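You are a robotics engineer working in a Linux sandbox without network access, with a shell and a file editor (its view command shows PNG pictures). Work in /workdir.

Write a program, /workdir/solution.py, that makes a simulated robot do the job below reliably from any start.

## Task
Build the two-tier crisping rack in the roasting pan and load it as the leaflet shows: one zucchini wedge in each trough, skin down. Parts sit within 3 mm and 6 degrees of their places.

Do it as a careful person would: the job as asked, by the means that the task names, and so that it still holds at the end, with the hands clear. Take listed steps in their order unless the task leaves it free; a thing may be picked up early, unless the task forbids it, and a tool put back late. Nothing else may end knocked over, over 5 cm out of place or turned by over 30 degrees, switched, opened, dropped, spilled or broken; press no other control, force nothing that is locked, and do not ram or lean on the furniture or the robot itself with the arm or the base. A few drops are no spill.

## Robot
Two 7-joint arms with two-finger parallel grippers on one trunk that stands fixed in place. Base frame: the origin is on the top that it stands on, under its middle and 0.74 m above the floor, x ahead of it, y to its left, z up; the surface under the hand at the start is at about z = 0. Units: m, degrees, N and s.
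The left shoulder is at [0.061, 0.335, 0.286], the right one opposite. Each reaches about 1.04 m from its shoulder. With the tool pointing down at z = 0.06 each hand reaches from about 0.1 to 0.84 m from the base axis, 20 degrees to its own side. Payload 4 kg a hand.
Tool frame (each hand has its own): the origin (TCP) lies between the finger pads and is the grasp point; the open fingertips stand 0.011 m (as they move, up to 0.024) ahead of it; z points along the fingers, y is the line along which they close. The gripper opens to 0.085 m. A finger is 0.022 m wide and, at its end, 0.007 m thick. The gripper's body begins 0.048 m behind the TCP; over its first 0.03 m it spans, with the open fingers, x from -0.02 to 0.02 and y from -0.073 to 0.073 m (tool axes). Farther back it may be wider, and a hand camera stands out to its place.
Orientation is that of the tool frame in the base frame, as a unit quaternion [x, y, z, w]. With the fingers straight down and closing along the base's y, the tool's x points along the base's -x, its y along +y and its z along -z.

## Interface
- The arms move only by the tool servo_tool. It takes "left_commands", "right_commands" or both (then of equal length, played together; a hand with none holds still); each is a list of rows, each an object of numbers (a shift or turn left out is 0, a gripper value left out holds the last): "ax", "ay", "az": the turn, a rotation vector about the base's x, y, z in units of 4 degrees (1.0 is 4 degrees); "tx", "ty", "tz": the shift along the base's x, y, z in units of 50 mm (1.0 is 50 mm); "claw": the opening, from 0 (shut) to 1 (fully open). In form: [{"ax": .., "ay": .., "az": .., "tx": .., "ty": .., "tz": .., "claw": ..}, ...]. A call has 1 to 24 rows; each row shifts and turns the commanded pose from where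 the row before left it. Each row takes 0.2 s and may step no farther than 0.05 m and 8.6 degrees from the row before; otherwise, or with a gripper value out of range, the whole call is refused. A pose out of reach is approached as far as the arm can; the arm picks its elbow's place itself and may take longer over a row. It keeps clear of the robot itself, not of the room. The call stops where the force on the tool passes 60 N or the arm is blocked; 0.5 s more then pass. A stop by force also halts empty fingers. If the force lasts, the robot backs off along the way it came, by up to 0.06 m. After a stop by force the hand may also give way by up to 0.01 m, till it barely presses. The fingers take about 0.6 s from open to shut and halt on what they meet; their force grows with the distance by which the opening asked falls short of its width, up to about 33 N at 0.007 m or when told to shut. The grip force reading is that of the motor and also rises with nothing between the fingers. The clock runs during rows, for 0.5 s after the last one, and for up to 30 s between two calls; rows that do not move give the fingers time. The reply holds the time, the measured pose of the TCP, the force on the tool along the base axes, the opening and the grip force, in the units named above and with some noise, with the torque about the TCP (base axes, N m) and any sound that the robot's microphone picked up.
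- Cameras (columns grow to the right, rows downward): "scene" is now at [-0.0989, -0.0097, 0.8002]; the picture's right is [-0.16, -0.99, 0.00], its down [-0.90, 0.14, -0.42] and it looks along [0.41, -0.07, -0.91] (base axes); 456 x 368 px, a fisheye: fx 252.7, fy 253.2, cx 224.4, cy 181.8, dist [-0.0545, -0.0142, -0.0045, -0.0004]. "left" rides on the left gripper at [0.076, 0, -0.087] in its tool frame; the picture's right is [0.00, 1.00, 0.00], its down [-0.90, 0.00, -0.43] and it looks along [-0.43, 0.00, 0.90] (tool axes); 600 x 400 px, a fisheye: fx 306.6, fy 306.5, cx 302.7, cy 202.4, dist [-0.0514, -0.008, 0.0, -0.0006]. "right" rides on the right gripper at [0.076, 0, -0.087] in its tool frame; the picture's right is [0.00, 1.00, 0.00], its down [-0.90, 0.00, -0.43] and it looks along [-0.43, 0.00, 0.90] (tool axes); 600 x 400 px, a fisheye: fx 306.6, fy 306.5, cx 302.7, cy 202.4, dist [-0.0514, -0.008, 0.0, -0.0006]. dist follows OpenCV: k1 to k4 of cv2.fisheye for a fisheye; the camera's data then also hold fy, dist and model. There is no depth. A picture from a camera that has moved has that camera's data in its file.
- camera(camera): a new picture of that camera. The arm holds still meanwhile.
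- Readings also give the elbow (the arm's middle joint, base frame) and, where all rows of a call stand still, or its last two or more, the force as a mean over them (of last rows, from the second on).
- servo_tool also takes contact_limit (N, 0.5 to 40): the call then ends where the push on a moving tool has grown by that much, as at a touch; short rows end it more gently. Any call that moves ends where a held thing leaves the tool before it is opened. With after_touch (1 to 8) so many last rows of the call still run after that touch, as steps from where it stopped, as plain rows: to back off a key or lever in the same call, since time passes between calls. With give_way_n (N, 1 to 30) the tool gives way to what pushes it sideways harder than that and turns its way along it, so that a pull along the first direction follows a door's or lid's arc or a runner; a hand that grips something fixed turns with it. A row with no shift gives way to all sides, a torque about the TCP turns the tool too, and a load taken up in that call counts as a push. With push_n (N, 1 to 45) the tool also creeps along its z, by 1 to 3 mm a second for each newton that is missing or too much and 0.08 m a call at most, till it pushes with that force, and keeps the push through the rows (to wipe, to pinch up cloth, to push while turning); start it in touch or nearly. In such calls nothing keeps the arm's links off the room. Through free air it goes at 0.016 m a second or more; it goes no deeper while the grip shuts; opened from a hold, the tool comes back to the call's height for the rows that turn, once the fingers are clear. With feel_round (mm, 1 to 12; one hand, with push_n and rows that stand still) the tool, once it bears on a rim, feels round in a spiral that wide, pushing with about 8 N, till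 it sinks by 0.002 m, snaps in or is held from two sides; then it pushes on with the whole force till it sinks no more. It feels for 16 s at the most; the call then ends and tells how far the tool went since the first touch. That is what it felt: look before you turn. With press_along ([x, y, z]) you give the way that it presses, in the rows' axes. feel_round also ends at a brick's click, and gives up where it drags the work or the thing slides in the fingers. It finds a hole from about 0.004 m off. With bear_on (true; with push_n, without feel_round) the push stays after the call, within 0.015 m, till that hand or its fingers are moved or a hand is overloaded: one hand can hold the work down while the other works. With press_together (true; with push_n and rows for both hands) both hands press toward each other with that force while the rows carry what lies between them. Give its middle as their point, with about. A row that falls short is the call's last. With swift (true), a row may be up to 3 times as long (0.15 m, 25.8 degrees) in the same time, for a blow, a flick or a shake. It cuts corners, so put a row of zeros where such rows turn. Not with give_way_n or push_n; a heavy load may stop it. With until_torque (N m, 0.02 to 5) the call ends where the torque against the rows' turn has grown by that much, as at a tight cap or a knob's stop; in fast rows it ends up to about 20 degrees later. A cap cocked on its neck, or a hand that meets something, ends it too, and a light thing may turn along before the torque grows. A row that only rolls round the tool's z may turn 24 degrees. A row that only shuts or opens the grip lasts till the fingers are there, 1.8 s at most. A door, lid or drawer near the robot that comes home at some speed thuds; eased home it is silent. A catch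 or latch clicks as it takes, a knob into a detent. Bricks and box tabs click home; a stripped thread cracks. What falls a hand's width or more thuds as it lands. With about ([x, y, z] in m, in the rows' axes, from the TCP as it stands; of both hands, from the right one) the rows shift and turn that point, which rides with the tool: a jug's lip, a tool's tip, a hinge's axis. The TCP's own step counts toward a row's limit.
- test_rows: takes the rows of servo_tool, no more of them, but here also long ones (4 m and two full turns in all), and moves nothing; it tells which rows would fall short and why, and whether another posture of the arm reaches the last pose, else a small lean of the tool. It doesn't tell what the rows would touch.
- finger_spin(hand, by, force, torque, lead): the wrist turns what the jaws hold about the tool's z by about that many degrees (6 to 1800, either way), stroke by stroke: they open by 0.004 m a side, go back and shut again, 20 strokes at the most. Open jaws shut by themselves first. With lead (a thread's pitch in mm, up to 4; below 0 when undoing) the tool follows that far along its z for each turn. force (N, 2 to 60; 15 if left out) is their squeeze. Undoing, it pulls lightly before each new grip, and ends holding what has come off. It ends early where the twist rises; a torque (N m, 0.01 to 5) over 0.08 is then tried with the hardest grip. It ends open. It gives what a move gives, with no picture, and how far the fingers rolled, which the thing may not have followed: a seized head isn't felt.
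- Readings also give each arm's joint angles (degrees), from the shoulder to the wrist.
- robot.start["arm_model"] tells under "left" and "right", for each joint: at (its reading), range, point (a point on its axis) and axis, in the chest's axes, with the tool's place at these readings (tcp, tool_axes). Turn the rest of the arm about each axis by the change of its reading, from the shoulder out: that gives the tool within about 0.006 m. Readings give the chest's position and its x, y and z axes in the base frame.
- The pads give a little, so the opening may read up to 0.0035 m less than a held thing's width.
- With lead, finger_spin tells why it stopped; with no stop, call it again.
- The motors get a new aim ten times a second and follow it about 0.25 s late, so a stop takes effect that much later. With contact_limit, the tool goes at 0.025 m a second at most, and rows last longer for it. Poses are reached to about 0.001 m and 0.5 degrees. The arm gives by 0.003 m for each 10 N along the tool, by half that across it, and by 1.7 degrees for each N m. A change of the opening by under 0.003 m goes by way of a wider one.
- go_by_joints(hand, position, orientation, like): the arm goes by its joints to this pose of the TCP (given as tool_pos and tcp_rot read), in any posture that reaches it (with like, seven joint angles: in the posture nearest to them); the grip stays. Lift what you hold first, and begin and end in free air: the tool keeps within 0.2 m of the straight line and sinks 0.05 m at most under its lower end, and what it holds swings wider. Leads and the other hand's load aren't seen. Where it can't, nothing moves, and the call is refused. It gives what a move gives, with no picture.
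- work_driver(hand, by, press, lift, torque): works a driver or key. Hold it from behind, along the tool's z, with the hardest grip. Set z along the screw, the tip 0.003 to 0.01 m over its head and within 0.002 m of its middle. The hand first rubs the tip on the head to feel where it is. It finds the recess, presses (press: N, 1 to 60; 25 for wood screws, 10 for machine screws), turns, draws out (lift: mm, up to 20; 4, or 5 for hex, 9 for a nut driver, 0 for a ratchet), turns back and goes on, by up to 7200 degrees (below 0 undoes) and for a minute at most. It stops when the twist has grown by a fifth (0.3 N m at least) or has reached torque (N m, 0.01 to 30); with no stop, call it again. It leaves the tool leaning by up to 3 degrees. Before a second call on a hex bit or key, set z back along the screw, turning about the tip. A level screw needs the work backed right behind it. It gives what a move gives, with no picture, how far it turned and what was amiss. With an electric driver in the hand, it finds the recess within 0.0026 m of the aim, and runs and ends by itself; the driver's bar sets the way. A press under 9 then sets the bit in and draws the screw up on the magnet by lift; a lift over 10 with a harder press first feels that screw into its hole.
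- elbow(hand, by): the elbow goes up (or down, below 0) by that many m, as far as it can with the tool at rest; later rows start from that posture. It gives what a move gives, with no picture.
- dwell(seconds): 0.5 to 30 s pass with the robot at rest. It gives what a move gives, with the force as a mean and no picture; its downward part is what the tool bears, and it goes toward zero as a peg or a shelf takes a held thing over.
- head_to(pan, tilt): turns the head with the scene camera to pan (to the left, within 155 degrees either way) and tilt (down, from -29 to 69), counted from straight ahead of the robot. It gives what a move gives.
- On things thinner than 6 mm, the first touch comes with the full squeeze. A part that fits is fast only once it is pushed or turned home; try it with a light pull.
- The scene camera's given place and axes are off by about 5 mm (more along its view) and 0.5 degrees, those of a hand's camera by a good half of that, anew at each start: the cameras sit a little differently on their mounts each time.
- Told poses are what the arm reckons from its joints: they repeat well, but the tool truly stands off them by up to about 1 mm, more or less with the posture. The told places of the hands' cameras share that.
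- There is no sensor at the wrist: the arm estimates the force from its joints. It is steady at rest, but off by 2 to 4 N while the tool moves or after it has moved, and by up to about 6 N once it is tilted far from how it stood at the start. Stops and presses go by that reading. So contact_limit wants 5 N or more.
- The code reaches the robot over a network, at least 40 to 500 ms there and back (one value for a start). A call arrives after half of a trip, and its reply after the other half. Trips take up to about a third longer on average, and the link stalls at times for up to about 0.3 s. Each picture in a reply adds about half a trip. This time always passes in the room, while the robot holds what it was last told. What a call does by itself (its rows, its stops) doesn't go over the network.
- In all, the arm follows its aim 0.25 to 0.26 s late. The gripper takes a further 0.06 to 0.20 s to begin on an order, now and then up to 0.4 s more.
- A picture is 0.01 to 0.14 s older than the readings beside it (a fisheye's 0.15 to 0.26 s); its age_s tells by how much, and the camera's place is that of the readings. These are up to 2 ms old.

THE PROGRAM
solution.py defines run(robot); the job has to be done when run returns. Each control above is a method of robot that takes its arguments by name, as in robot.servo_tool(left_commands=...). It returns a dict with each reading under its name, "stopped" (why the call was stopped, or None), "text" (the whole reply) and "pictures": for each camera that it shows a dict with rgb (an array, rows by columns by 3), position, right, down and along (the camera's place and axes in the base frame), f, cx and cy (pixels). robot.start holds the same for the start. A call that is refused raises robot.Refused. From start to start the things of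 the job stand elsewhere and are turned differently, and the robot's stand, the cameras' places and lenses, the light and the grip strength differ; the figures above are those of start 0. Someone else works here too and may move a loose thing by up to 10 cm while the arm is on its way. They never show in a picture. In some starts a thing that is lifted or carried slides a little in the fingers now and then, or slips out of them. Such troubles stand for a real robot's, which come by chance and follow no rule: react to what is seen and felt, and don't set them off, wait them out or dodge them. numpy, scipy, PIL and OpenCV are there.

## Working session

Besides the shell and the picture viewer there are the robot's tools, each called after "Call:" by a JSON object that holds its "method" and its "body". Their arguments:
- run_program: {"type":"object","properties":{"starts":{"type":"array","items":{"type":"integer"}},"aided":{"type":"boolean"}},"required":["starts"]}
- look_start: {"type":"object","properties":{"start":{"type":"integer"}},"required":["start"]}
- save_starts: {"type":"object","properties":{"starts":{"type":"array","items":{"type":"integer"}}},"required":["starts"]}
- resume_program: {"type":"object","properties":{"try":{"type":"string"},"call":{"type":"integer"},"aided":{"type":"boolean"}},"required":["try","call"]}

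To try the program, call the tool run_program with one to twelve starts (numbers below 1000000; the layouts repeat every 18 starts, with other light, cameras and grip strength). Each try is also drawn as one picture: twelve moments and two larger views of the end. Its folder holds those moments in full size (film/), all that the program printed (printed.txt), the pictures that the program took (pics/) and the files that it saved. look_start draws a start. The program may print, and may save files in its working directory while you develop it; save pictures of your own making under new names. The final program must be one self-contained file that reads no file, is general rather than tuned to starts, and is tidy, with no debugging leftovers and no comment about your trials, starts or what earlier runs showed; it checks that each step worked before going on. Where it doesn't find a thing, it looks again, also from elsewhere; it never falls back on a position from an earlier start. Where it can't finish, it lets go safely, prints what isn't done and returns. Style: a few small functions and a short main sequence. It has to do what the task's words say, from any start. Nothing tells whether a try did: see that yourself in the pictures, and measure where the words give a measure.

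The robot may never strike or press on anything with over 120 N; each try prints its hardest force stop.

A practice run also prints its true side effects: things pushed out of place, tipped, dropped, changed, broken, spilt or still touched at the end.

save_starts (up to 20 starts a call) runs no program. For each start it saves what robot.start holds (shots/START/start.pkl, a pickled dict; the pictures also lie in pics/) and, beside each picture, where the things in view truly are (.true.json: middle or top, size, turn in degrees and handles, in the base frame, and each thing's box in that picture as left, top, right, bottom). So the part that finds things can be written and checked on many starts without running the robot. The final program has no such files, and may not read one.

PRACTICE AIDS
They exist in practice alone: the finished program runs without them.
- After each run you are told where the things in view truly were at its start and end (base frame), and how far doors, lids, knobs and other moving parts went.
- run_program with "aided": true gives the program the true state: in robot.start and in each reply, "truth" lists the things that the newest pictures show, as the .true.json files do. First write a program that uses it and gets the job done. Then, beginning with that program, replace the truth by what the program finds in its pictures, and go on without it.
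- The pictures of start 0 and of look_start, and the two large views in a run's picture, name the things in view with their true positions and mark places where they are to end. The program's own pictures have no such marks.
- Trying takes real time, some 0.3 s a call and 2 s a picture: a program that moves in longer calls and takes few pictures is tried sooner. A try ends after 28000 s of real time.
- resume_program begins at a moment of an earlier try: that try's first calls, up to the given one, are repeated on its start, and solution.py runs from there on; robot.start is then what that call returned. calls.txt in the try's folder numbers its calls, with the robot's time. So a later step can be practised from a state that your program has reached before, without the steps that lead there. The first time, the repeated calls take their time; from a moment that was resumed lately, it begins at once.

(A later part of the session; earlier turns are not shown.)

```bash
cd /workdir && cat src/d_find.py src/e_scene.py src/f_arm.py
```

```text
# ---------------------------------------------------------------- finding things

MAT_COLOUR = np.array([115, 145, 165])


def calibrate(pictures, mount):
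    """A hand camera's true mount, from its own finger pads, and its colour gain, from the mat."""
    views = [View(picture, mount) for picture in pictures]
    colours, blue = (np.concatenate([getattr(v, k)[(v.clear > 0) & (v.grey > 50)] for v in views]) for k in ("colour", "blue"))
    gain = MAT_COLOUR / np.median(colours[blue > np.percentile(blue, 92) - 5], axis=0)
    view = View({**pictures[0], "rgb": np.max([picture["rgb"] for picture in pictures], axis=0)}, mount, gain)
    grey, view.grey = view.grey, np.minimum(view.grey, 90)
    pads, _ = fit([view], PADS, pose(p=HAND_CAMERA), [0.004] * 3 + [0.3] * 3, (20, 14, 10, 6, 4))
    view.grey = grey
    pads, share = fit([view], PADS, pads, [0.004] * 3 + [0.2] * 3, (3, 2, 2))
    return pose(p=HAND_CAMERA) @ inv(pads) @ mount, gain, share


def plane(area, z, cell):
    """A grid of points at one height over an area (lowest and highest x, y)."""
    xs, ys = (np.arange(low, high, cell) for low, high in np.transpose(area))
    return np.stack(np.broadcast_arrays(xs[:, None], ys[None], float(z)), -1)


def direction(x, y, sign):
    """An edge's direction as a complex number; without a sign, opposite directions count alike."""
    return (x + 1j * y) ** (1 if sign else 2)


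def edge_map(views, model, points, cell):
    """The edge directions that the views agree on at these points."""
    total, count = np.zeros(points.shape[:2], np.complex64), np.full(points.shape[:2], 0.5, np.float32)
    for view in views:
        uv, ray = view.project(points), view.camera[:3, 3] - points
        weight = np.clip(4 * ray[..., 2] / np.linalg.norm(ray, axis=2) - 2.2, 0, 1) * (sample(view.clear, uv) > 0.99)
        image = cv2.GaussianBlur(sample(getattr(view, model.channel), uv), (0, 0), model.blur / cell)
        slope = direction(*np.gradient(np.atleast_3d(image), axis=(0, 1)), model.sign).sum(2)
        total, count = total + weight * slope / (abs(slope) + direction(model.contrast, 0, model.sign).real), count + weight
    return (model.sign or 1) * total / count


def search(views, model, area, poses, count):
    """The best few matches for the model's outline from above, anywhere in the area, in one of these poses."""
    cell, maps, scores = 1.5 * model.blur, {}, []
    for T in poses:
        edges = model.edges(apply(inv(T), (0, 0, 10)))
        places, outward = apply(T, edges[:, :3]), unit(edges[:, 6:] @ T[:2, :3].T)
        z = round(np.median(places[:, 2]), 3)
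        points = plane(area, z, cell)
        if z not in maps:
            maps[z] = edge_map(views, model, points, cell)
        cells = np.int32(np.round(places[:, :2] / cell))
        middle = abs(cells).max()
        kernel = np.zeros((2 * middle + 1,) * 2, complex)
        np.add.at(kernel, tuple((cells + middle).T), direction(*outward.T, model.sign) / len(cells))
        scores.append(sum(cv2.filter2D(np.float32(part(maps[z])), -1, part(kernel).copy(), borderType=cv2.BORDER_CONSTANT)
                          for part in (np.real, np.imag)))
    best, which = np.max(scores, axis=0), np.argmax(scores, axis=0)
    found = []
    for _ in range(count):
        i, j = np.unravel_index(best.argmax(), best.shape)
        found.append((shift(*points[i, j, :2]) @ poses[which[i, j]], float(best[i, j])))
        cv2.circle(best, (int(j), int(i)), int(0.018 / cell), -1, -1)
    return found


class Thing:
    """A thing on the mat; with a base (another thing or an arm) it moves along with that."""

    def __init__(self, model, T, share=0.0):
        self.model, self.local, self.share, self.base, self.shoves = model, T, share, None, 0
        self.in_cloth = 0.0  # for a wedge, how much of its end along x is surrounded by cloth

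    @property
    def pose(self):
        return self.base.pose @ self.local if self.base else self.local

    def put(self, T, base):
        self.base, self.local = base, inv(base.pose) @ T if base else T

    @contextmanager
    def supposed(self, T):
        """Lets a loose thing be in another pose for a while."""
        actual, self.local = self.local, T
        yield
        self.local = actual

    def balls(self):
        return moved(self.pose, self.model.balls)

    def lies(self):
        return self.model is POST and tilt_of(self.pose) > 35

    def guesses(self):
        """Poses to start a fit from: a loose wedge may lie flatter than it seemed, a lying post a little to the side."""
        T = self.pose
        if self.lies():
            return [T @ shift(0, y, z) for y, z in ((0, 0), (-0.003, 0), (0.003, 0), (0, -0.003), (0, 0.003))]
        return [T, levelled(T)] if self.model is WEDGE and not self.base and abs(T[2, 1]) > 0.1 else [T]

    def overlaps(self, others):
        """Whether it runs into other things or the robot; the height of a lying post is only roughly known."""
        solid = np.vstack([MAST + (0, 0, 0, 0.02), *map(arm_base, SIDE), *map(Thing.balls, others)])
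        sunk = self.lies() and any((abs(apply(inv(other.pose), self.pose[:3, 3])) < (0.06, 0.125, TRAY_HEIGHT)).all()
                                   for other in others if other.model is TRAY)
        return sunk or clearance(self.balls() + (0, 0, 0.006 * self.lies(), 0), solid) < -0.005


def refine(views, model, T, freedom, last):
    """Fits to all views, then closely to each of the last one or two; where that agrees poorly, also from poses round T."""
    def attempt(start):
        rough, _ = fit(views, model, start, freedom)
        poses, shares = zip(*(fit([view], model, rough, np.minimum(freedom, [0.0005] * 3 + [0.1] * 3), (2, 2))
                              for view in views[-last:]))
        return between(poses[0], poses[-1], 0.5), max(shares)

    best = attempt(T)
    if best[1] < 0.7:
        loose = np.diag(np.r_[freedom[:3], np.radians(freedom[3:])])[np.array(freedom) > [0.001] * 3 + [1] * 3]
        other = max((attempt(T @ nudge(k * axis)) for axis in loose for k in (-2, 2, -4.5, 4.5)), key=lambda found: found[1])
        if other[1] > best[1] + 0.15:
            return other
    return best


def find_slide(views, T):
    """The pose of a held post, which may have slid down through the fingers."""
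    fits = [fit(views, HELD_POST, shift(z=-drop) @ T, (0.0004, 0.0004, 0.001, 0.3, 0.3, 0.01), (3, 2))
            for drop in np.arange(0, 0.021, 0.002)]
    best = max(fits, key=lambda found: found[1])
    return best if best[1] > fits[0][1] + 0.12 else fits[0]


def chance(views, T, model=POST):
    """The share of edges that agree just beside this pose, as they do on any busy ground."""
    return np.mean([fit(views, model, shift(x, y) @ T, [1e-5] * 6, (2,))[1] for x, y in product((-0.005, 0.005), repeat=2)])


def find_in_socket(views, T):
    """The pose of the post that belongs at T, upright or jammed aslant; None if the empty socket shows instead."""
    def match(model, start, play):
        found, share = fit(views, model, start, [play / 1500] * 3 + [play] * 3, (4, 3, 2))
        return share - chance(views, found, model), found

    (post, _), (socket, _) = match(POST, T, 0.7), match(SOCKET, T, 0.7)
    leans = (shift(z=-0.034) @ pose(rot(rot(Z, yaw) @ X, 15.5)) @ shift(z=POST_LENGTH / 2) for yaw in range(0, 360, 15))
    aslant, leaning = max((match(POST, T @ lean, 1.5) for lean in leans), key=lambda found: found[0])
    if aslant > max(post + 0.1, 0.27):
        return leaning
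    return T if post > socket - 0.25 else None


def nearest(views, T, count=7):
    return sorted(views, key=lambda view: apart(view.camera, T))[:count]


def merit(views, part):
    """How well the outline, the colour and the surroundings speak for a found part."""
    near = nearest(views, part.pose)
    green = coverage(near[:5], part.balls()[:9, :3], "green", WEDGE_GREEN).mean()
    if part.lies():
        lanes = [((-0.007, 0, -0.03), (-0.007, 0, 0.03))] + [lane for s in SIGNS for lane in (
            ((0, s * 0.0135, -0.02), (0, s * 0.0135, 0.02)), ((-0.005, 0, s * 0.043), (-0.005, 0, s * 0.053)))]
        top, *around = (coverage(near[:5], apply(part.pose, np.linspace(*lane, 12)), "metal", POST_METAL).mean() for lane in lanes)
        return 0.2 * part.share + 0.6 * top - 0.2 * sum(around) - 0.26
    if part.model is POST:
        mat = coverage(near[:5], ring(part.pose[:3, 3] * [1, 1, 0], 0.03, 16)[:, :3], "blue", MAT_BLUE).mean()
        return part.share - chance(near, part.pose) + 0.1 * mat - 0.2 * green
    if part.model is WEDGE:
        return part.share * (green > 0.4) - 0.15 * (tilt_of(part.pose) > 35)
    if part.model is FALLEN:
        flesh, skin = (apply(part.pose, np.linspace((-0.04, 0.008, z), (0.04, 0.008, z), 9)) for z in (0.0165, 0.001))
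        shows = max(coverage([view], flesh, "green", WEDGE_GREEN).mean() for view in near) > 0.8
        return part.share * (shows and coverage(near, skin, "grey", SKIN_GREY).mean() < 0.3) - 0.1
    return part.share


def in_cloth(views, T):
    """How much cloth shows round the end along x of a wedge in this pose."""
    points = [(x, s * 0.022, 0.005) for x in (0.025, 0.035, 0.045) for s in SIGNS] + [(0.056, y, 0.005) for y in (-0.01, 0, 0.01)]
    return coverage(nearest(views, T, 5), apply(T, points), "red", CLOTH_RED).mean()


def find(views, model, area, poses, count, marker=None):
    """Likely things of one model; a marker is a feature of it that is easier to search for."""
    found, look = [], SHINE if marker is SHINE else model
    for T, _ in search(views, marker or model, area, poses, count):
        near = nearest(views, T)
        if marker is HANDLE:
            T, _ = fit(near, HANDLE, T, (0.003, 0.003, 0.004, 0.05, 0.05, 3), (5, 3, 2))
        for reaches in ((9, 6, 4), (5, 3, 2, 2)):
            T, share = fit(near, look, T, look.freedom, reaches)
        found.append(Thing(model, T, share))
    return found


def resting(heights, step, span=180, tipped=np.eye(4)):
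    return [upright(Z * z, yaw) @ tipped for z in heights for yaw in range(-span // 2, span // 2, step)]


def find_parts(views, model, area):
    """Likely trays, posts or wedges, in every way that they can lie."""
    if model is TRAY:
        return [tray for z in (0.008, 0.035, 0.066) for tray in find(views, TRAY, area, resting([z], 5), 6, HANDLE)]
    if model is POST:
        return (find(views, POST, area, [shift(z=0.037)], 14, CAP) + find(views, POST, area, [shift(z=0.049)], 10, CAP) +
                find(views, POST, area, resting((0.0095, 0.02, 0.032, 0.044), 8, tipped=pose(rot(Y, 90))), 80, SHINE))
    views = [view.without_cloth() for view in views]
    fallen = [resting((0.002, 0.016, 0.076), 10, tipped=upright(0 * Z, yaw) @ ON_SIDE) for yaw in (0, 180)]
    return sum((find(views, FALLEN, area, poses, 20, FALLEN_OUTLINE) for poses in fallen),
               find(views, WEDGE, area, resting((0.002, 0.016, 0.076), 10), 26))


def patches(views, area, channel, least):
    """Grid points where most views from above show this much of a colour, each with its distance from the patch's edge."""
    points = plane(area, 0.005, 0.004)
    votes = np.zeros(points.shape[:2])
    for view in views:
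        uv = view.project(points)
        usable = (sample(view.clear, uv) > 0.99) & (unit(view.camera[:3, 3] - points)[..., 2] > 0.75)
        votes += usable * np.where(sample(getattr(view, channel), uv) > least, 1, -2)
    mask = np.pad(cv2.morphologyEx(np.uint8(votes > 0), cv2.MORPH_OPEN, np.ones((6, 6), np.uint8)), 1)
    points[..., 2] = 0.004 * cv2.distanceTransform(mask, cv2.DIST_L2, 3)[1:-1, 1:-1]
    return points[::2, ::2][points[::2, ::2, 2] > 0]


def find_cloth(views, area):
    """Heaps of cloth and other reddish clutter, taken to rise from their edges."""
    x, y, inside = patches(views, area, "red", CLOTH_RED).T
    balls = np.c_[x, y, np.minimum(1.1 * inside - 0.008, 0.105), np.full(len(x), 0.005)]
    return Thing(CLOTH._replace(balls=balls), np.eye(4))


def heap_middle(cloth, near):
    """The middle of the heap of cloth that lies round this place."""
    points = np.r_[cloth.balls()[:, :2], [near]]
    for _ in range(8):
        near = points[np.hypot(*(points - near).T) < 0.16].mean(0)
    return near


def find_mat(picture):
    """The y of the mat's right and left edge, from the head camera's picture of the strip round the robot."""
    view = View(picture, camera_pose(picture))
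    points = plane([(-0.06, -1.2), (0.06, 1.2)], 0, 0.004)
    uv = view.project(points)
    blue = sample(cv2.GaussianBlur(view.blue, (0, 0), 1), uv)
    seen = (sample(view.clear, uv) > 0.99) & (sample(view.colour, uv)[..., 2] > 40)
    mat = cv2.morphologyEx(np.uint8(seen & (blue > np.percentile(blue[seen], 80) - 7)), cv2.MORPH_OPEN, np.ones((7, 7)))
    ys = points[0, mat.any(0), 1]
    return ys.min(), ys.max()


# ---------------------------------------------------------------- the arms

TRAVEL_HEIGHT = 0.23
ROW_KEYS = ("tx", "ty", "tz", "ax", "ay", "az")


class Trouble(Exception):
    """A step did not go as planned."""


class NoRoom(Trouble):
    """A closer look has ruled out the planned grip; nothing has been touched."""


def steps(start, end, length=0.03, angle=6):
    """Poses on the straight way from start to end."""
    count = 1 + int(max(np.linalg.norm((end - start)[:3, 3]) / length, angle_between(start, end) / angle))
    return [between(start, end, (k + 1) / count) for k in range(count)]


class Arm:
    def __init__(self, robot, hand):
        self.robot, self.hand = robot, hand
        self.read(robot.start)
        self.taken = None  # the part in the fingers, a pose to put it back in and the tool's pose for that
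        self.mount, self.gain = inv(self.pose) @ camera_pose(robot.start["pictures"][hand]), None

    def read(self, reply):
        self.pose = pose(Rotation.from_quat(reply[self.hand + "_tcp_rot"]).as_matrix(), reply[self.hand + "_tool_pos"])
        self.opening, self.stopped = min(reply[self.hand + "_grip_width"], FULL_OPENING), reply.get("stopped")

    def servo(self, rows, **options):
        try:
            self.read(self.robot.servo_tool(**{self.hand + "_commands": rows}, **options))
        except self.robot.Refused as refusal:
            raise Trouble(f"a move was refused: {refusal}")

    def follow(self, path, **options):
        """Moves through these poses till it is stopped; what comes off an empty hand is no reason to stop."""
        while path:
            now, path = path[:24], path[24:]
            self.servo([dict(zip(ROW_KEYS, np.r_[(b - a)[:3, 3] / 0.05, rotation_between(a, b) / 4].tolist()))
                        for a, b in zip([self.pose] + now, now)], **options)
            if self.stopped and (self.taken or "left the tool" not in self.stopped):
                return
            if self.stopped:
                passed = np.argmin([np.linalg.norm((T - self.pose)[:3, 3]) for T in now])
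                path = steps(self.pose, now[passed]) + now[passed + 1:] + path

    def check_at(self, T, tolerance):
        if self.stopped or np.linalg.norm((self.pose - T)[:3, 3]) > tolerance:
            raise Trouble(f"the {self.hand} hand did not get there: {self.stopped or 'it fell short'}")

    def slide(self, T, length=0.03):
        """Moves the tool along a straight line."""
        self.follow(steps(self.pose, T, length))
        self.check_at(T, 0.006)

    def withdraw(self, T):
        """Moves slowly away from what the tool touches."""
        self.follow(steps(self.pose, T, 0.012))

    def home_in(self, T):
        """Takes up what a level move to T has left over."""
        for _ in range(3):
            if not self.stopped and (apart(self.pose, T) > 0.0003 or angle_between(self.pose, T) > 0.2):
                self.follow([at_height(T, self.pose[2, 3])])

    def sweep(self, T):
        """Moves the tool in an arc that keeps the arm's posture, without dipping."""
        a, b = solve_arm(self.hand, self.pose), solve_arm(self.hand, T)
        shares = np.linspace(0, 1, 2 + int(max(abs(b - a).max() / 3, apart(self.pose, T) / 0.025)))[1:]
        path = [overhead(self.hand, arm_at(self.hand, a + (b - a) * k)[0], between(self.pose, T, k)[2, 3]) for k in shares[:-1]] + [T]
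        self.follow([step for p, q in zip([self.pose] + path, path) for step in steps(p, q, 0.04, 8)])
        self.check_at(T, 0.01)

    def go(self, T):
        """Moves by the joints to a pose in free air and takes the elbow-up posture there."""
        q, s = solve_arm(self.hand, T).tolist(), SIDE[self.hand]
        try:
            self.read(self.robot.go_by_joints(hand=self.hand, position=T[:3, 3].tolist(),
                                              orientation=Rotation.from_matrix(T[:3, :3]).as_quat().tolist(),
                                              like=[-s * q[0], q[1], 0, q[2], s * q[3], q[4], s * q[5]]))
        except self.robot.Refused:
            self.sweep(T)
        self.check_at(T, 0.01)

    def rise(self, z=TRAVEL_HEIGHT):
        """Lifts the tool to this height, at first straight up."""
        if self.pose[2, 3] < z - 0.01:
            clear = shift(z=min(0.05, z - self.pose[2, 3])) @ self.pose
            top = overhead(self.hand, self.pose, z)
            self.follow(steps(self.pose, clear, 0.012) + steps(clear, top))
            self.check_at(top, 0.02)

    def lower(self, T, beyond):
        """Moves down to T and a little beyond, gently at the end, unless it touches; returns how far above T it ended."""
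        near = between(T, self.pose, 0.007 / max(self.pose[2, 3] - T[2, 3], 0.007))
        for end, length in ((near, 0.005), (shift(z=-beyond) @ T, 0.0015)):
            self.follow(steps(self.pose, end, length), contact_limit=6)
            if self.stopped:
                break
        return self.pose[2, 3] - T[2, 3]

    def grip(self, opening):
        self.servo([{"claw": opening / FULL_OPENING}, {}])

    def snap(self):
        self.read(self.robot.dwell(seconds=0.5))
        return self.robot.camera(camera=self.hand)["pictures"][self.hand], self.pose, self.opening

    def view(self, picture, tool, opening):
        view = View(picture, tool @ self.mount, self.gain)
        view.hide(moved(tool, np.r_[finger_balls(opening), hand_balls(opening)]))
        view.clear[int(0.91 * len(view.clear)):] = 0
        return view

    def look(self):
        return self.view(*self.snap())

    def tour(self, poses):
        """Views from all these poses; the first tour also calibrates the camera."""
        shots = []
        self.rise()
        self.grip(FULL_OPENING)
        for T in (T for T in poses if joint_margin(solve_arm(self.hand, T)) > 0):
            self.go(T)
            shots.append(self.snap())
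        if self.gain is None:
            self.mount, self.gain, _ = calibrate([picture for picture, _, _ in shots], self.mount)
        return [self.view(*shot) for shot in shots]
```

```bash
cd /workdir && cat src/g_plan.py
```

```text
# ---------------------------------------------------------------- choosing hand, part and grip

Grip = namedtuple("Grip", "width opening squeeze release hover")
Move = namedtuple("Move", "cost arm part turned grasp seat placed")
Shove = namedtuple("Shove", "cost arm part grip grasp way")
Draw = namedtuple("Draw", "cost arm part grasp helper pin")
Handover = namedtuple("Handover", "cost arm part grasp helper shown taken")

GRIPS = {"tray": Grip(0.012, 0.022, 0, 0.018, 0.05),
         "post": Grip(0.019, 0.026, 0, 0.026, 0.07),
         "wedge": Grip(0.031, 0.036, 0.0262, 0.033, 0.055),
         "fallen wedge": Grip(0.0245, 0.036, 0.02, 0.036, 0.055)}
RIDGE_GRIP = Grip(0.021, 0.027, 0.019, 0.027, 0.055)
LOOSE_GRIP = Grip(0.016, 0.016, 0.016, 0.016, 0.055)
NO_MOVE = Move(np.inf, *[None] * 6)
PIN_OPENING = 0.042
HANDOVER = np.array([0.38, 0, 0.27])
PULL = (shift(-0.012, 0, 0.013), shift(-0.055, 0, 0.027), shift(-0.09, 0, 0.06))
TOUCHES_CLOTH, STUCK_IN_CLOTH = 0.3, 0.48
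SLIPPERY_LEAN = (5, 14)  # between these leans the corners of the pads let a wedge roll out


def cheapest(options):
    return min(options, key=lambda option: option[0])


def symmetries(model):
    """The turns that leave a part as it is."""
    if model is POST:
        return [pose(rot(X, flip) @ rot(Z, yaw)) for flip in (0, 180) for yaw in range(0, 360, 30)]
    return [pose(rot(Z, yaw)) for yaw in (0, 180)]


def tips_at(point, width, lean, deeper):
    """The tool pose whose fingertips reach this much deeper than the point."""
    return pointing_down(point, 0, lean) @ shift(z=deeper - fingertip(width))


def down_to(depth, lean):
    """How deep leaning fingertips go for their lower corners to reach this depth."""
    return (depth - 0.01 * abs(np.sin(np.radians(lean)))) / np.cos(np.radians(lean))


def grasps(model):
    """Tool poses in the part's frame, each with a cost for being less than ideal."""
    width = GRIPS[model.name].width
    if model is TRAY:
        return [(tips_at((0, 0, 0.036), width, lean, 0.012), (lean / 25) ** 2) for lean in (0, -10, 10, -20, 20)]
    if model is FALLEN:
        return [(inv(ON_SIDE) @ pose(rot(X, -15), (x, 0.002, 0.006)) @ S @ tips_at(0 * Z, width, lean, down_to(0, lean)),
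                 (x / 0.03) ** 2 + (lean / 12) ** 2)
                for x in (-0.028, -0.014, 0.014, 0.028) for S in symmetries(model) for lean in (0, -18, 18, -24, 24)]
    if model is WEDGE:
        return [(tips_at((x, 0, 0), width, lean, down_to(0, lean)), (x / 0.04) ** 2 + (x / 0.035) ** 4 + (lean / 16) ** 2)
                for x in np.arange(-0.04, 0.041, 0.01) for lean in (0, -3, 3, -17, 17, -23, 23, -29, 29, -35, 35)]
    return ([(tips_at((0, 0, 0.003), width, lean, 0.015), (lean / 45) ** 2) for lean in (0, -15, 15, -30, 30)] +
            [(tips_at((0, 0, 0), width, s * (90 - lean), down_to(depth, lean)), cost)
             for s in SIGNS for lean in (45, 32, 0) for depth, cost in ((0.0075, 1.5), (0.003, 3))])


def astride(z, opening):
    """Tool poses that bring the fingertips to this height on either side of a wedge's middle."""
    return [S @ tips_at((0, 0, z), opening, lean, down_to(0, lean)) for S in symmetries(WEDGE) for lean in range(-30, 31, 10)]


def squared(cell, part):
    """A part's pose as it rests: not sunk into the ground, and a post upright or with its y axis level."""
    sunk = -0.001 - cell.height(part.balls())
    if part.model is FALLEN:
        return shift(z=sunk * (sunk > -0.005)) @ levelled(part.pose @ inv(ON_SIDE)) @ ON_SIDE
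    T = shift(z=max(0, sunk)) @ part.pose
    if part.lies():
        return levelled(T @ pose(rot(Y, -90))) @ pose(rot(Y, 90))
    return upright(T[:3, 3], 0) if part.model is POST and tilt_of(T) < 5 else T


def footprint(wedge):
    return upright(wedge.pose[:3, 3] * [1, 1, 0], yaw_of(wedge.pose))


def level_way(start, x, y, z, yaw):
    """The way in a part's own frame for a shift and turn that are counted as if it lay level."""
    level = upright(start[:3, 3], yaw_of(start))
    return inv(start) @ level @ upright((x, y, z), yaw) @ inv(level) @ start


def effort(cell, arm, tool, opening, obstacles, slack=0.0):
    """A cost for bringing the tool down to this pose, infinite where it can't be done."""
    if tool[2, 2] > -0.45:
        return np.inf
    q = solve_arm(arm.hand, tool)
    margin = min(joint_margin(q), joint_margin(solve_arm(arm.hand, shift(z=0.06) @ tool))) + 700 * slack
    if margin < 0:
        return np.inf
    fingers, hand = moved(tool, finger_balls(opening)), moved(tool, hand_balls(opening))
    links = arm_at(arm.hand, q)[1]
    body = np.r_[hand, links]
    finger_gap = clearance(fingers, obstacles, 0.1) + slack
    body_gap = slack + min(clearance(body, obstacles, 0.1), clearance(hand, np.r_[arm_base(arm.hand), links[:7]]),
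                           lowest(hand) - 0.02, (body[:, 1] - body[:, 3]).min() - cell.right_edge - 0.01)
    if finger_gap < -0.001 or body_gap < 0.001 or cell.height(fingers) + slack < -0.003:
        return np.inf
    return (3 * np.exp(-finger_gap / 0.002) + 3 * np.exp(-body_gap / 0.008) + 2 * np.exp(-margin / 5) +
            0.3 * (q[5] / 160) ** 2 + 0.3 * (tilt_of(tool) / 45) ** 2)


def best_pick(cell, arm, part, grasp, obstacles, like):
    """The cost and the part's turned pose for the easiest way to take it with this grasp."""
    options = [(np.inf, None)]
    for T in (squared(cell, part) @ S for S in symmetries(part.model)):
        tool = T @ grasp
        change = 0 if like is None else angle_between(like, tool)
        if change < 35:
            cost = effort(cell, arm, tool, GRIPS[part.model.name].opening, obstacles, 0 if like is None else 0.001)
            options.append((cost + 2 * cell.failures(tool) + change / 30, T))
    return cheapest(options)


def best_place(cell, arm, seats, grasp, obstacles, slack=0.0):
    """The cost, the seat and the part's turn for the easiest way to set it down with this grasp."""
    model = seats[0].model
    return cheapest((effort(cell, arm, seat.tool(S @ grasp), GRIPS[model.name].release, obstacles, slack) + 0.01 * k, seat, S)
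                    for k, seat in enumerate(seats) for S in symmetries(model))


def plan(cell, arms, parts, seats, like=None):
    """The easiest move of one of these parts to one of these seats; with like, the tool is turned about like that."""
    best = NO_MOVE
    for arm in arms:
        round_seats = cell.obstacles(arm, parts if len(parts) == 1 else [])
        round_parts = [cell.obstacles(arm, [part]) for part in parts]
        for grasp, penalty in sorted(grasps(seats[0].model), key=lambda option: option[1]):
            if penalty < best.cost:
                place_cost, seat, placed = best_place(cell, arm, seats, grasp, round_seats)
                for part, obstacles in zip(parts, round_parts):
                    if penalty + place_cost < best.cost:
                        pick_cost, turned = best_pick(cell, arm, part, grasp, obstacles, like)
                        if penalty + place_cost + pick_cost < best.cost:
                            best = Move(penalty + place_cost + pick_cost, arm, part, turned, grasp, seat, placed)
    return best


def plan_detour(cell, part, seats):
    """A move to a bare spot of the mat; with seats, to one from which the part can then be brought there."""
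    for spot in islice(cell.bare_spots(part), 60):
        move = plan(cell, cell.arms, [part], [spot])
        if move.arm and (not seats or plan(cell, cell.arms, [Thing(part.model, spot.pose)], seats).cost < 6):
            return move
    return NO_MOVE


def spare_place(cell, arm, part, grasp):
    """A pose on the bare mat in which this arm can lay a wedge down and in which it is easy to take again."""
    obstacles = {other: cell.obstacles(other, [part]) for other in cell.arms}
    plain, _ = min(grasps(WEDGE), key=lambda option: option[1])
    options = ((cost + min(best_place(cell, other, [spot], plain, obstacles[other])[0] for other in cell.arms), spot.pose @ S)
               for spot in cell.bare_spots(part) for cost, _, S in [best_place(cell, arm, [spot], grasp, obstacles[arm])]
               if cost < np.inf)
    cost, place = cheapest([(np.inf, None), *islice(options, 30)])
    if cost == np.inf:
        raise Trouble("there is no room to lay the wedge down")
    return place


def plan_shove(cell, part, grip, tools, way, soft=()):
    """The easiest way to slide a part where it lies; the tool poses and the way are in the part's frame."""
    start = squared(cell, part)
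    return cheapest(Shove(sum(effort(cell, arm, T @ tool, grip.opening, obstacles) for T in (start, start @ way)) / 4,
                          arm, part, grip, tool, way)
                    for arm in cell.arms for obstacles in [cell.obstacles(arm, [part, *soft])] for tool in tools)


def plan_freeing(cell, part, seats):
    """The best small sideways shove of a hemmed-in wedge, with the cost of then taking it included."""
    start, options = squared(cell, part), [NO_MOVE]
    others = cell.others([part])
    least = min(clearance(moved(start, WEDGE.balls), others), 0.002) - 0.0005
    for y, yaw in product((-0.03, -0.019, -0.012, -0.007, -0.003, 0.003, 0.007, 0.012, 0.019, 0.03), (0, -12, 12)):
        way = level_way(start, 0, y, 0, yaw)
        if all(clearance(moved(T, WEDGE.balls), others) > least for T in steps(start, start @ way, 0.005)):
            shove = plan_shove(cell, part, LOOSE_GRIP, astride(0.014, LOOSE_GRIP.width), way)
            with part.supposed(levelled(start @ way)):
                then = plan(cell, cell.arms, [part], seats[:1])
            options.append(shove._replace(cost=1 + part.shoves + shove.cost + 20 * abs(y) + abs(yaw) / 25 + then.cost))
    return cheapest(options)


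def pulls(cell, part, places, leans):
    """Tool poses for pinching a stuck wedge near its free end, in the frame of its footprint."""
    options = []
    for x, lean, S in product(places, leans, symmetries(WEDGE)):
        under = apply(part.pose, x * X)
        z = under[2] - min(0.005, cell.height(np.array([(*under, 0)])))
        tool = tips_at((x, 0, z), 0.031, lean, down_to(0, lean)) @ S
        against_wedge = np.degrees(np.arcsin(abs((footprint(part) @ tool)[:3, 2] @ part.pose[:3, 0])))
        if not SLIPPERY_LEAN[0] < against_wedge < SLIPPERY_LEAN[1]:
            options.append(tool)
    return options


def plan_drawing(cell, part):
    """The easiest way for one hand to pull a stuck wedge out while the other, astride it, holds the cloth down."""
    def feasible(arm, tools, opening, ways=()):
        obstacles = cell.obstacles(arm, [part, cell.cloth])
        return [(cost, T, body_balls(arm.hand, start @ T, opening))
                for T in tools for cost in [effort(cell, arm, start @ T, opening, obstacles)] if cost < np.inf and
                all(clearance(body_balls(arm.hand, start @ way @ T, opening), obstacles, 0.1) > 0.004 for way in ways)]

    start, options = footprint(part), [NO_MOVE]
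    grips = pulls(cell, part, (-0.033, -0.028, -0.023), range(-20, -61, -8))
    pins = [tips_at((0.03, 0, 0.004), PIN_OPENING, lean, 0) @ S for lean in (0, 8, 16, 24) for S in symmetries(WEDGE)]
    for arm, helper in permutations(cell.arms):
        pulling = feasible(arm, grips, GRIPS["wedge"].opening, PULL)
        pinning = feasible(helper, pins, PIN_OPENING) if pulling else []
        for (pull_cost, grasp, puller), (pin_cost, pin, pinner) in product(pulling, pinning):
            gap = clearance(pinner, puller, 0.03)
            if gap > 0.008:
                options.append(Draw(pull_cost + pin_cost + 0.01 / gap + (tilt_of(pin) / 20) ** 2, arm, part, grasp, helper, pin))
    return cheapest(options)


def plan_towing(cell, part):
    """The best short tow of a stuck wedge, cloth and all, to where it can be drawn out even if it springs back a little."""
    def drawing_cost(x, y, yaw):
        with part.supposed(footprint(part) @ upright((x, y, PLATTER_RIM - 0.002), yaw)):
            free = clearance(part.balls(), cell.others([part, cell.cloth, cell.platter])) > 0.005
            return plan_drawing(cell, part).cost if free else np.inf

    start, best = squared(cell, part), NO_MOVE
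    tools = [inv(start) @ footprint(part) @ tool for tool in pulls(cell, part, (-0.025, -0.018), range(-14, 15, 7))]
    for x, y, yaw in product(np.arange(0, 0.13, 0.015), (0, -0.015, 0.015, -0.03, 0.03), range(-45, 46, 15)):
        way = level_way(start, -x, y, max(PLATTER_RIM + 0.007 - start[2, 3], 0), yaw)
        cost = 100 * np.hypot(x, y) + abs(yaw) / 25
        for back in (0.008, 0):
            cost += drawing_cost(back - x, y, yaw) / 2 if cost < best.cost else np.inf
        if cost < best.cost:
            tow = plan_shove(cell, part, GRIPS["wedge"], tools, way, [cell.cloth])
            best = cheapest([best, tow._replace(cost=tow.cost + cost)])
    return best


def plan_pinching(cell, arms, here, there):
    """The arm and the tool's pose for pinching the heap of cloth here and drawing it there."""
    tools = [tips_at((*here, PLATTER_RIM + 0.006), 0, 0, 0) @ upright(0 * Z, yaw) for yaw in range(0, 360, 30)]
    cost, arm, tool = cheapest((sum(effort(cell, arm, T, FULL_OPENING, obstacles, 0.004) for T in (tool, shift(*there - here) @ tool)),
                                arm, tool) for arm in arms for obstacles in [cell.obstacles(arm, [cell.cloth])] for tool in tools)
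    if cost == np.inf:
        raise Trouble("the cloth is out of reach")
    return arm, tool


def plan_righting(cell, part):
    """The easiest way for one hand to lift a fallen wedge and hold it out, ridge first, to the other."""
    options = [NO_MOVE]
    for arm, helper in permutations(cell.arms):
        facing, obstacles = upright(0 * Z, 90 - 90 * SIDE[arm.hand]), cell.obstacles(arm, [part])
        shown = shift(*HANDOVER) @ facing @ pose(rot(X, 69))
        for grasp, penalty in grasps(FALLEN):
            tool = squared(cell, part) @ grasp
            if joint_margin(solve_arm(arm.hand, shown @ grasp)) > 5:
                cost = penalty + effort(cell, arm, tool, GRIPS[FALLEN.name].opening, obstacles) + 2 * cell.failures(tool)
                taken = shift(-0.015 * np.sign(apply(grasp, 0.023 * Z)[0])) @ facing @ tips_at(0 * Z, 0.031, 0, 0.001)
                options.append(Handover(cost, arm, part, grasp, helper, shown, taken))
    return cheapest(options)


def plan_clearing(cell, seats):
    """A move that takes the topmost stray part out of the pan, straight to its seat if it is the one needed."""
    strays = cell.strays()
    for part in strays:
        if part.model is FALLEN:
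            return plan_righting(cell, part)
        move = plan(cell, cell.arms, [part], seats) if strays == [part] and part.model is seats[0].model else NO_MOVE
        move = move if move.arm else plan_detour(cell, part, None)
        if move.arm:
            return move
    return NO_MOVE


def plan_taking(cell, parts, seats):
    """A move of one of these parts to a seat, else a shove or a detour that prepares one."""
    step = plan(cell, cell.arms, parts, seats)
    if seats[0].model is WEDGE and step.cost > 4.5:
        step = cheapest([step] + [plan_freeing(cell, part, seats) for part in parts])
    return step if step.cost < np.inf else cheapest([step] + [plan_detour(cell, part, seats) for part in parts])


def next_steps(cell, seats):
    """Steps toward filling these seats, in order of preference.

    Strays in the pan go first. A wedge in cloth goes last, but one that is stuck is freed before the posts are in the way."""
    model = seats[0].model
    parts = [part for part in cell.loose() if part.model is model]
    yield plan_clearing(cell, seats)
    if model is POST and len(seats) == len(SOCKETS):
        yield from (way(cell, part) for part in cell.loose() if part.in_cloth > STUCK_IN_CLOTH for way in (plan_drawing, plan_towing))
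    yield plan_taking(cell, [part for part in parts if part.in_cloth < TOUCHES_CLOTH], seats)
    yield from (plan_righting(cell, part) for part in cell.loose() if part.model is FALLEN and model is WEDGE)
    for part in parts:
        if part.in_cloth >= TOUCHES_CLOTH:
            yield plan_drawing(cell, part)
            yield plan_towing(cell, part) if part.in_cloth > STUCK_IN_CLOTH else plan_taking(cell, [part], seats)


def plan_next(cell, seats):
    for step in next_steps(cell, seats):
        if step.cost < np.inf:
            return step
    raise Trouble(f"no {seats[0].model.name} can be taken")


def plan_correction(cell, seat):
    """A shove that brings a seated tray or wedge to its place; the fingers centre a wedge as they close on its ridge."""
    way = inv(seat.error())
    x, y, z = way[:3, 3]
    if seat.model is TRAY and abs(z) < 0.003:
        tools = [S @ grasps(TRAY)[0][0] for S in symmetries(TRAY)]
        return plan_shove(cell, seat.part, GRIPS["tray"], tools, upright((x, y, 0), yaw_of(way)))
    if seat.model is WEDGE:
        return plan_shove(cell, seat.part, RIDGE_GRIP, [shift(-x) @ way @ T for T in astride(0.009, RIDGE_GRIP.width)], shift(x))
    return NO_MOVE
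```

```bash
cd /workdir && cat src/h_cell.py
```

```text
# ---------------------------------------------------------------- what is known of the mat

KEY_POINTS = {"tray": np.c_[SOCKETS, np.zeros(4)], "post": np.zeros((1, 3)), "wedge": np.outer(WEDGE_RADIUS / 2, Z)}
LEAST_SHARE = {"tray": 0.33, "post": 0.2, "wedge": 0.4, "fallen wedge": 0.3, "roasting pan": 0.3, "platter": 0.3}


class Seat:
    """The place of one part, given in the frame of the part in another seat; the part comes in rolled by roll."""

    def __init__(self, model, name, base=None, offset=np.eye(4), roll=0):
        self.model, self.name, self.base, self.offset, self.roll = model, name, base, offset, roll
        self.part = None

    @property
    def pose(self):
        return self.base.part.pose @ self.offset if self.base else self.offset

    @property
    def ideal(self):
        """The place in the pan if all parts under it sit exactly."""
        return self.base.ideal @ self.offset if self.base else self.part.pose

    def tool(self, grasp):
        """The tool's pose for setting down a part held with this grasp; fingertips stay just above a trough's flanks."""
        T = self.pose @ pose(rot(X, self.roll)) @ grasp
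        if self.model is WEDGE and self.base:
            return shift(z=max(0, self.pose[2, 3] + TROUGH_DEPTH - lowest(moved(T, finger_balls(0.031))))) @ T
        return T

    def above(self, T, height):
        """A pose moved back along the way in."""
        return shift(*rot(self.pose[:3, 0], self.roll) @ Z * height) @ T

    def error(self, part=None):
        """A part's pose in the frame of its ideal place, which is turned the same way round."""
        return min((S @ inv(self.ideal) @ (part or self.part).pose for S in symmetries(self.model)), key=lambda T: -T.trace())

    def misfit(self, part=None):
        """How far a part is off, as a share of the 3 mm and 6 degrees allowed."""
        off, points = self.error(part), KEY_POINTS[self.model.name]
        x, y, z = abs(apply(off, points) - points).T
        return max(*np.hypot(x, y) / 0.003, *z / 0.006, (tilt_of(off) if self.model is POST else angle_between(np.eye(4), off)) / 6)

    def take(self, part, T):
        part.put(T, self.base and self.base.part)
        self.part = part


def rack_stages(pan):
    """The seats in the order of the leaflet; wedges beside a tray's handle come in leaning away from it."""
    lower = Seat(TRAY, "lower tray", pan, shift(z=PAN_FLOOR))
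    upper = Seat(TRAY, "upper tray", lower, shift(z=TRAY_HEIGHT + POST_BODY))
    posts = [Seat(POST, "post", lower, shift(x, y, TRAY_HEIGHT + POST_BODY / 2)) for x, y in SOCKETS]
    below, above = ([Seat(WEDGE, f"wedge on the {tray.name}", tray, shift(0, y, TROUGH_FLOOR), -5 * np.sign(y) * (abs(y) < 0.05))
                     for y in TROUGHS] for tray in (lower, upper))
    return [[lower], below, posts, [upper], above]


class Cell:
    def __init__(self, robot):
        self.arms = [Arm(robot, hand) for hand in SIDE]
        robot.head_to(pan=0, tilt=68)
        self.right_edge, self.left_edge = find_mat(robot.camera(camera="scene")["pictures"]["scene"])
        root = Seat(PAN, "roasting pan")
        self.pan = root.part = Thing(PAN, np.eye(4))
        self.stages = rack_stages(root)
        self.seats = sum(self.stages, [])
        self.things, self.platter, self.cloth, self.bare = [], None, None, None
        self.aimed, self.failed_picks, self.doubts, self.tours = np.eye(4), [], [], 0
        self.inspector, self.gauge, self.cloth_home = None, None, None

    def parking(self, arm):
        return pointing_down((0.27, np.clip(0.06 + 0.66 * SIDE[arm.hand], self.right_edge + 0.17, self.left_edge), 0.33), 0)

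    def park(self, but=None):
        for arm in sorted(self.arms, key=lambda arm: -SIDE[arm.hand] * arm.pose[1, 3]):
            if arm is not but and not np.allclose(arm.pose, self.parking(arm), atol=0.02):
                arm.rise()
                arm.go(self.parking(arm))

    def others(self, but):
        return np.vstack([thing.balls() for thing in self.things if thing not in but])

    def obstacles(self, arm, but):
        other, = [other for other in self.arms if other is not arm]
        parked = body_balls(other.hand, self.parking(other)) + (0, 0, 0, 0.012)
        return np.vstack([MAST, arm_base(other.hand), parked, self.others(but)])

    def loose(self):
        return [thing for thing in self.things if thing.model.name in GRIPS and not thing.base]

    def failures(self, tool):
        return sum(apart(tool, failed) < 0.012 and angle_between(tool, failed) < 25 for failed in self.failed_picks)

    def over_pan(self, part):
        return (abs(apply(inv(self.pan.pose), part.balls()[:, :3])[:, :2]) < (0.068, 0.137)).all(1).any()

    def strays(self):
        """Loose parts in the pan, topmost first."""
        return sorted(filter(self.over_pan, self.loose()), key=lambda part: -part.pose[2, 3])

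    def height(self, balls):
        """How far these balls are above the mat or the platter's floor."""
        on_platter = (abs(apply(inv(self.platter.pose), balls[:, :3])[:, :2]) < (0.124, 0.112)).all(1)
        return (balls[:, 2] - balls[:, 3] - PLATTER_FLOOR * on_platter).min()

    def next_seats(self):
        """The empty seats of the first stage that isn't complete."""
        return next(filter(None, ([seat for seat in stage if not seat.part] for stage in self.stages)), [])

    def top_seats(self):
        """The topmost tray's seat and the filled seats on it."""
        trays = [seat for seat in self.seats if seat.model is TRAY and seat.part][-1:]
        return trays + [seat for seat in self.seats if seat.part and seat.base in trays]

    def vacate(self, seat):
        for above in self.seats:
            if above.base is seat and above.part:
                self.vacate(above)
        seat.part.put(seat.part.pose, None)
        seat.part = None

    def bare_spots(self, part):
        """Seats on the bare mat with room for this part, nearest first."""
        roomy = self.bare[self.bare[:, 2] > 0.025, :2]
        others = self.others([part])
        ways = resting([0], 30) if part.model is not POST else [shift(z=0.037)] + resting([POST_RADIUS], 30, 180, pose(rot(Y, 90)))
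        spots = (shift(*xy) @ way for xy in sorted(roomy[::13], key=lambda xy: np.hypot(*(xy - part.pose[:2, 3]))) for way in ways)
        return (Seat(part.model, "spare spot", None, T) for T in spots for balls in [moved(T, part.model.balls)]
                if cdist(balls[:, :2], roomy).min(1).max() < 0.008 and clearance(balls, others) > 0.025)

    def update(self, thing, views, freedom=None, last=1):
        """Fits a thing to these views, with its load and what is held masked; tells whether they show it."""
        model, held = thing.model, thing.base in self.arms
        covers = [other for other in self.things if other is not thing and other.base and
                  (other.base in self.arms or thing in (other.base, other.base.base))]
        views = [(view.without_cloth() if model is WEDGE else view).without(covers) for view in views]
        if model is POST and held:
            T, thing.share = find_slide(views, thing.pose)
        else:
            T, share = max((refine(views, HELD_WEDGE if model is WEDGE and held else model, guess, freedom or model.freedom,
                                   2 if model is PAN else last) for guess in thing.guesses()), key=lambda found: found[1])
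            thing.share = share - (chance(views[-1:], T) if model is POST else 0)
        if thing.share > LEAST_SHARE[model.name]:
            thing.put(T, thing.base)
        return thing.share > LEAST_SHARE[model.name]

    def tour(self):
        """Views of the whole mat from both hand cameras, from other places than the last time."""
        views, ys = [], np.linspace(self.right_edge + 0.2, self.left_edge - 0.2, 8 + self.tours % 3)
        self.tours += 1
        for arm in self.arms:
            self.park(but=arm)
            s = SIDE[arm.hand]
            own = sorted(ys[s * ys > -0.05], key=lambda y: -s * y)
            spots = [(0.26, y, 0.25) for y in own] + [(0.43, y - s * 0.07, 0.25) for y in own[::-1]]
            views += arm.tour([pointing_down(spot, -90 * s) for spot in spots])
        return views

    def find_pan(self, views, area):
        if not (self.things and self.update(self.pan, nearest(views, self.pan.pose)[::-1])):
            pan, = find(views, PAN, area, resting([0], 3), 1)
            if pan.share < LEAST_SHARE[PAN.name]:
                raise Trouble("the roasting pan was not found")
            self.pan.put(min((pan.pose @ S for S in symmetries(PAN)), key=partial(angle_between, self.pan.pose)), None)

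    def identify(self, views):
        """Finds the pan and all loose things anew; seated parts stay with the pan."""
        rolled = 0.09 * (self.tours > 1)
        area = [(0.03 - rolled, self.right_edge + 0.02), (0.6 + rolled, self.left_edge - 0.02)]
        self.find_pan(views, area)
        self.platter, = find(views, PLATTER, area, resting([0], 3), 1)
        leaflet, = find(views, LEAFLET, area, resting([0], 3, 90), 1)
        self.things = [self.pan, self.platter, leaflet] + [seat.part for seat in self.seats if seat.part]
        for model in (TRAY, WEDGE, POST):
            missing = sum(seat.model is model and not seat.part for seat in self.seats)
            found = find_parts(views, model, area) if missing else []
            for part in found:
                part.share = merit(views, part) - 0.1 * sum(apart(part.pose, T) < 0.015 for T in self.doubts)
            for part in sorted(found, key=lambda part: -part.share):
                x, y, _ = apply(inv(leaflet.pose), part.pose[:3, 3])
                printed = x > -0.005 and abs(y) < 0.23
                if missing and not printed and part.share > LEAST_SHARE[model.name] and not part.overlaps(self.things):
                    self.things.append(part)
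                    missing -= 1
        self.cloth, self.bare = find_cloth(views, area), patches(views, area, "blue", MAT_BLUE)
        self.things.append(self.cloth)
        for part in self.loose():
            if part.model is WEDGE:
                part.local = max((part.pose @ S for S in symmetries(WEDGE)), key=partial(in_cloth, views))
                part.in_cloth = in_cloth(views, part.pose)

    def survey(self):
        """Looks over the whole mat; a part that lies close to an empty seat counts as seated."""
        self.identify(self.tour())
        for seat, part in product(self.seats, self.loose()):
            if seat.base.part and not seat.part and part.model is seat.model and seat.misfit(part) < 3.5:
                seat.take(part, part.pose if seat.model is TRAY else seat.pose)
```

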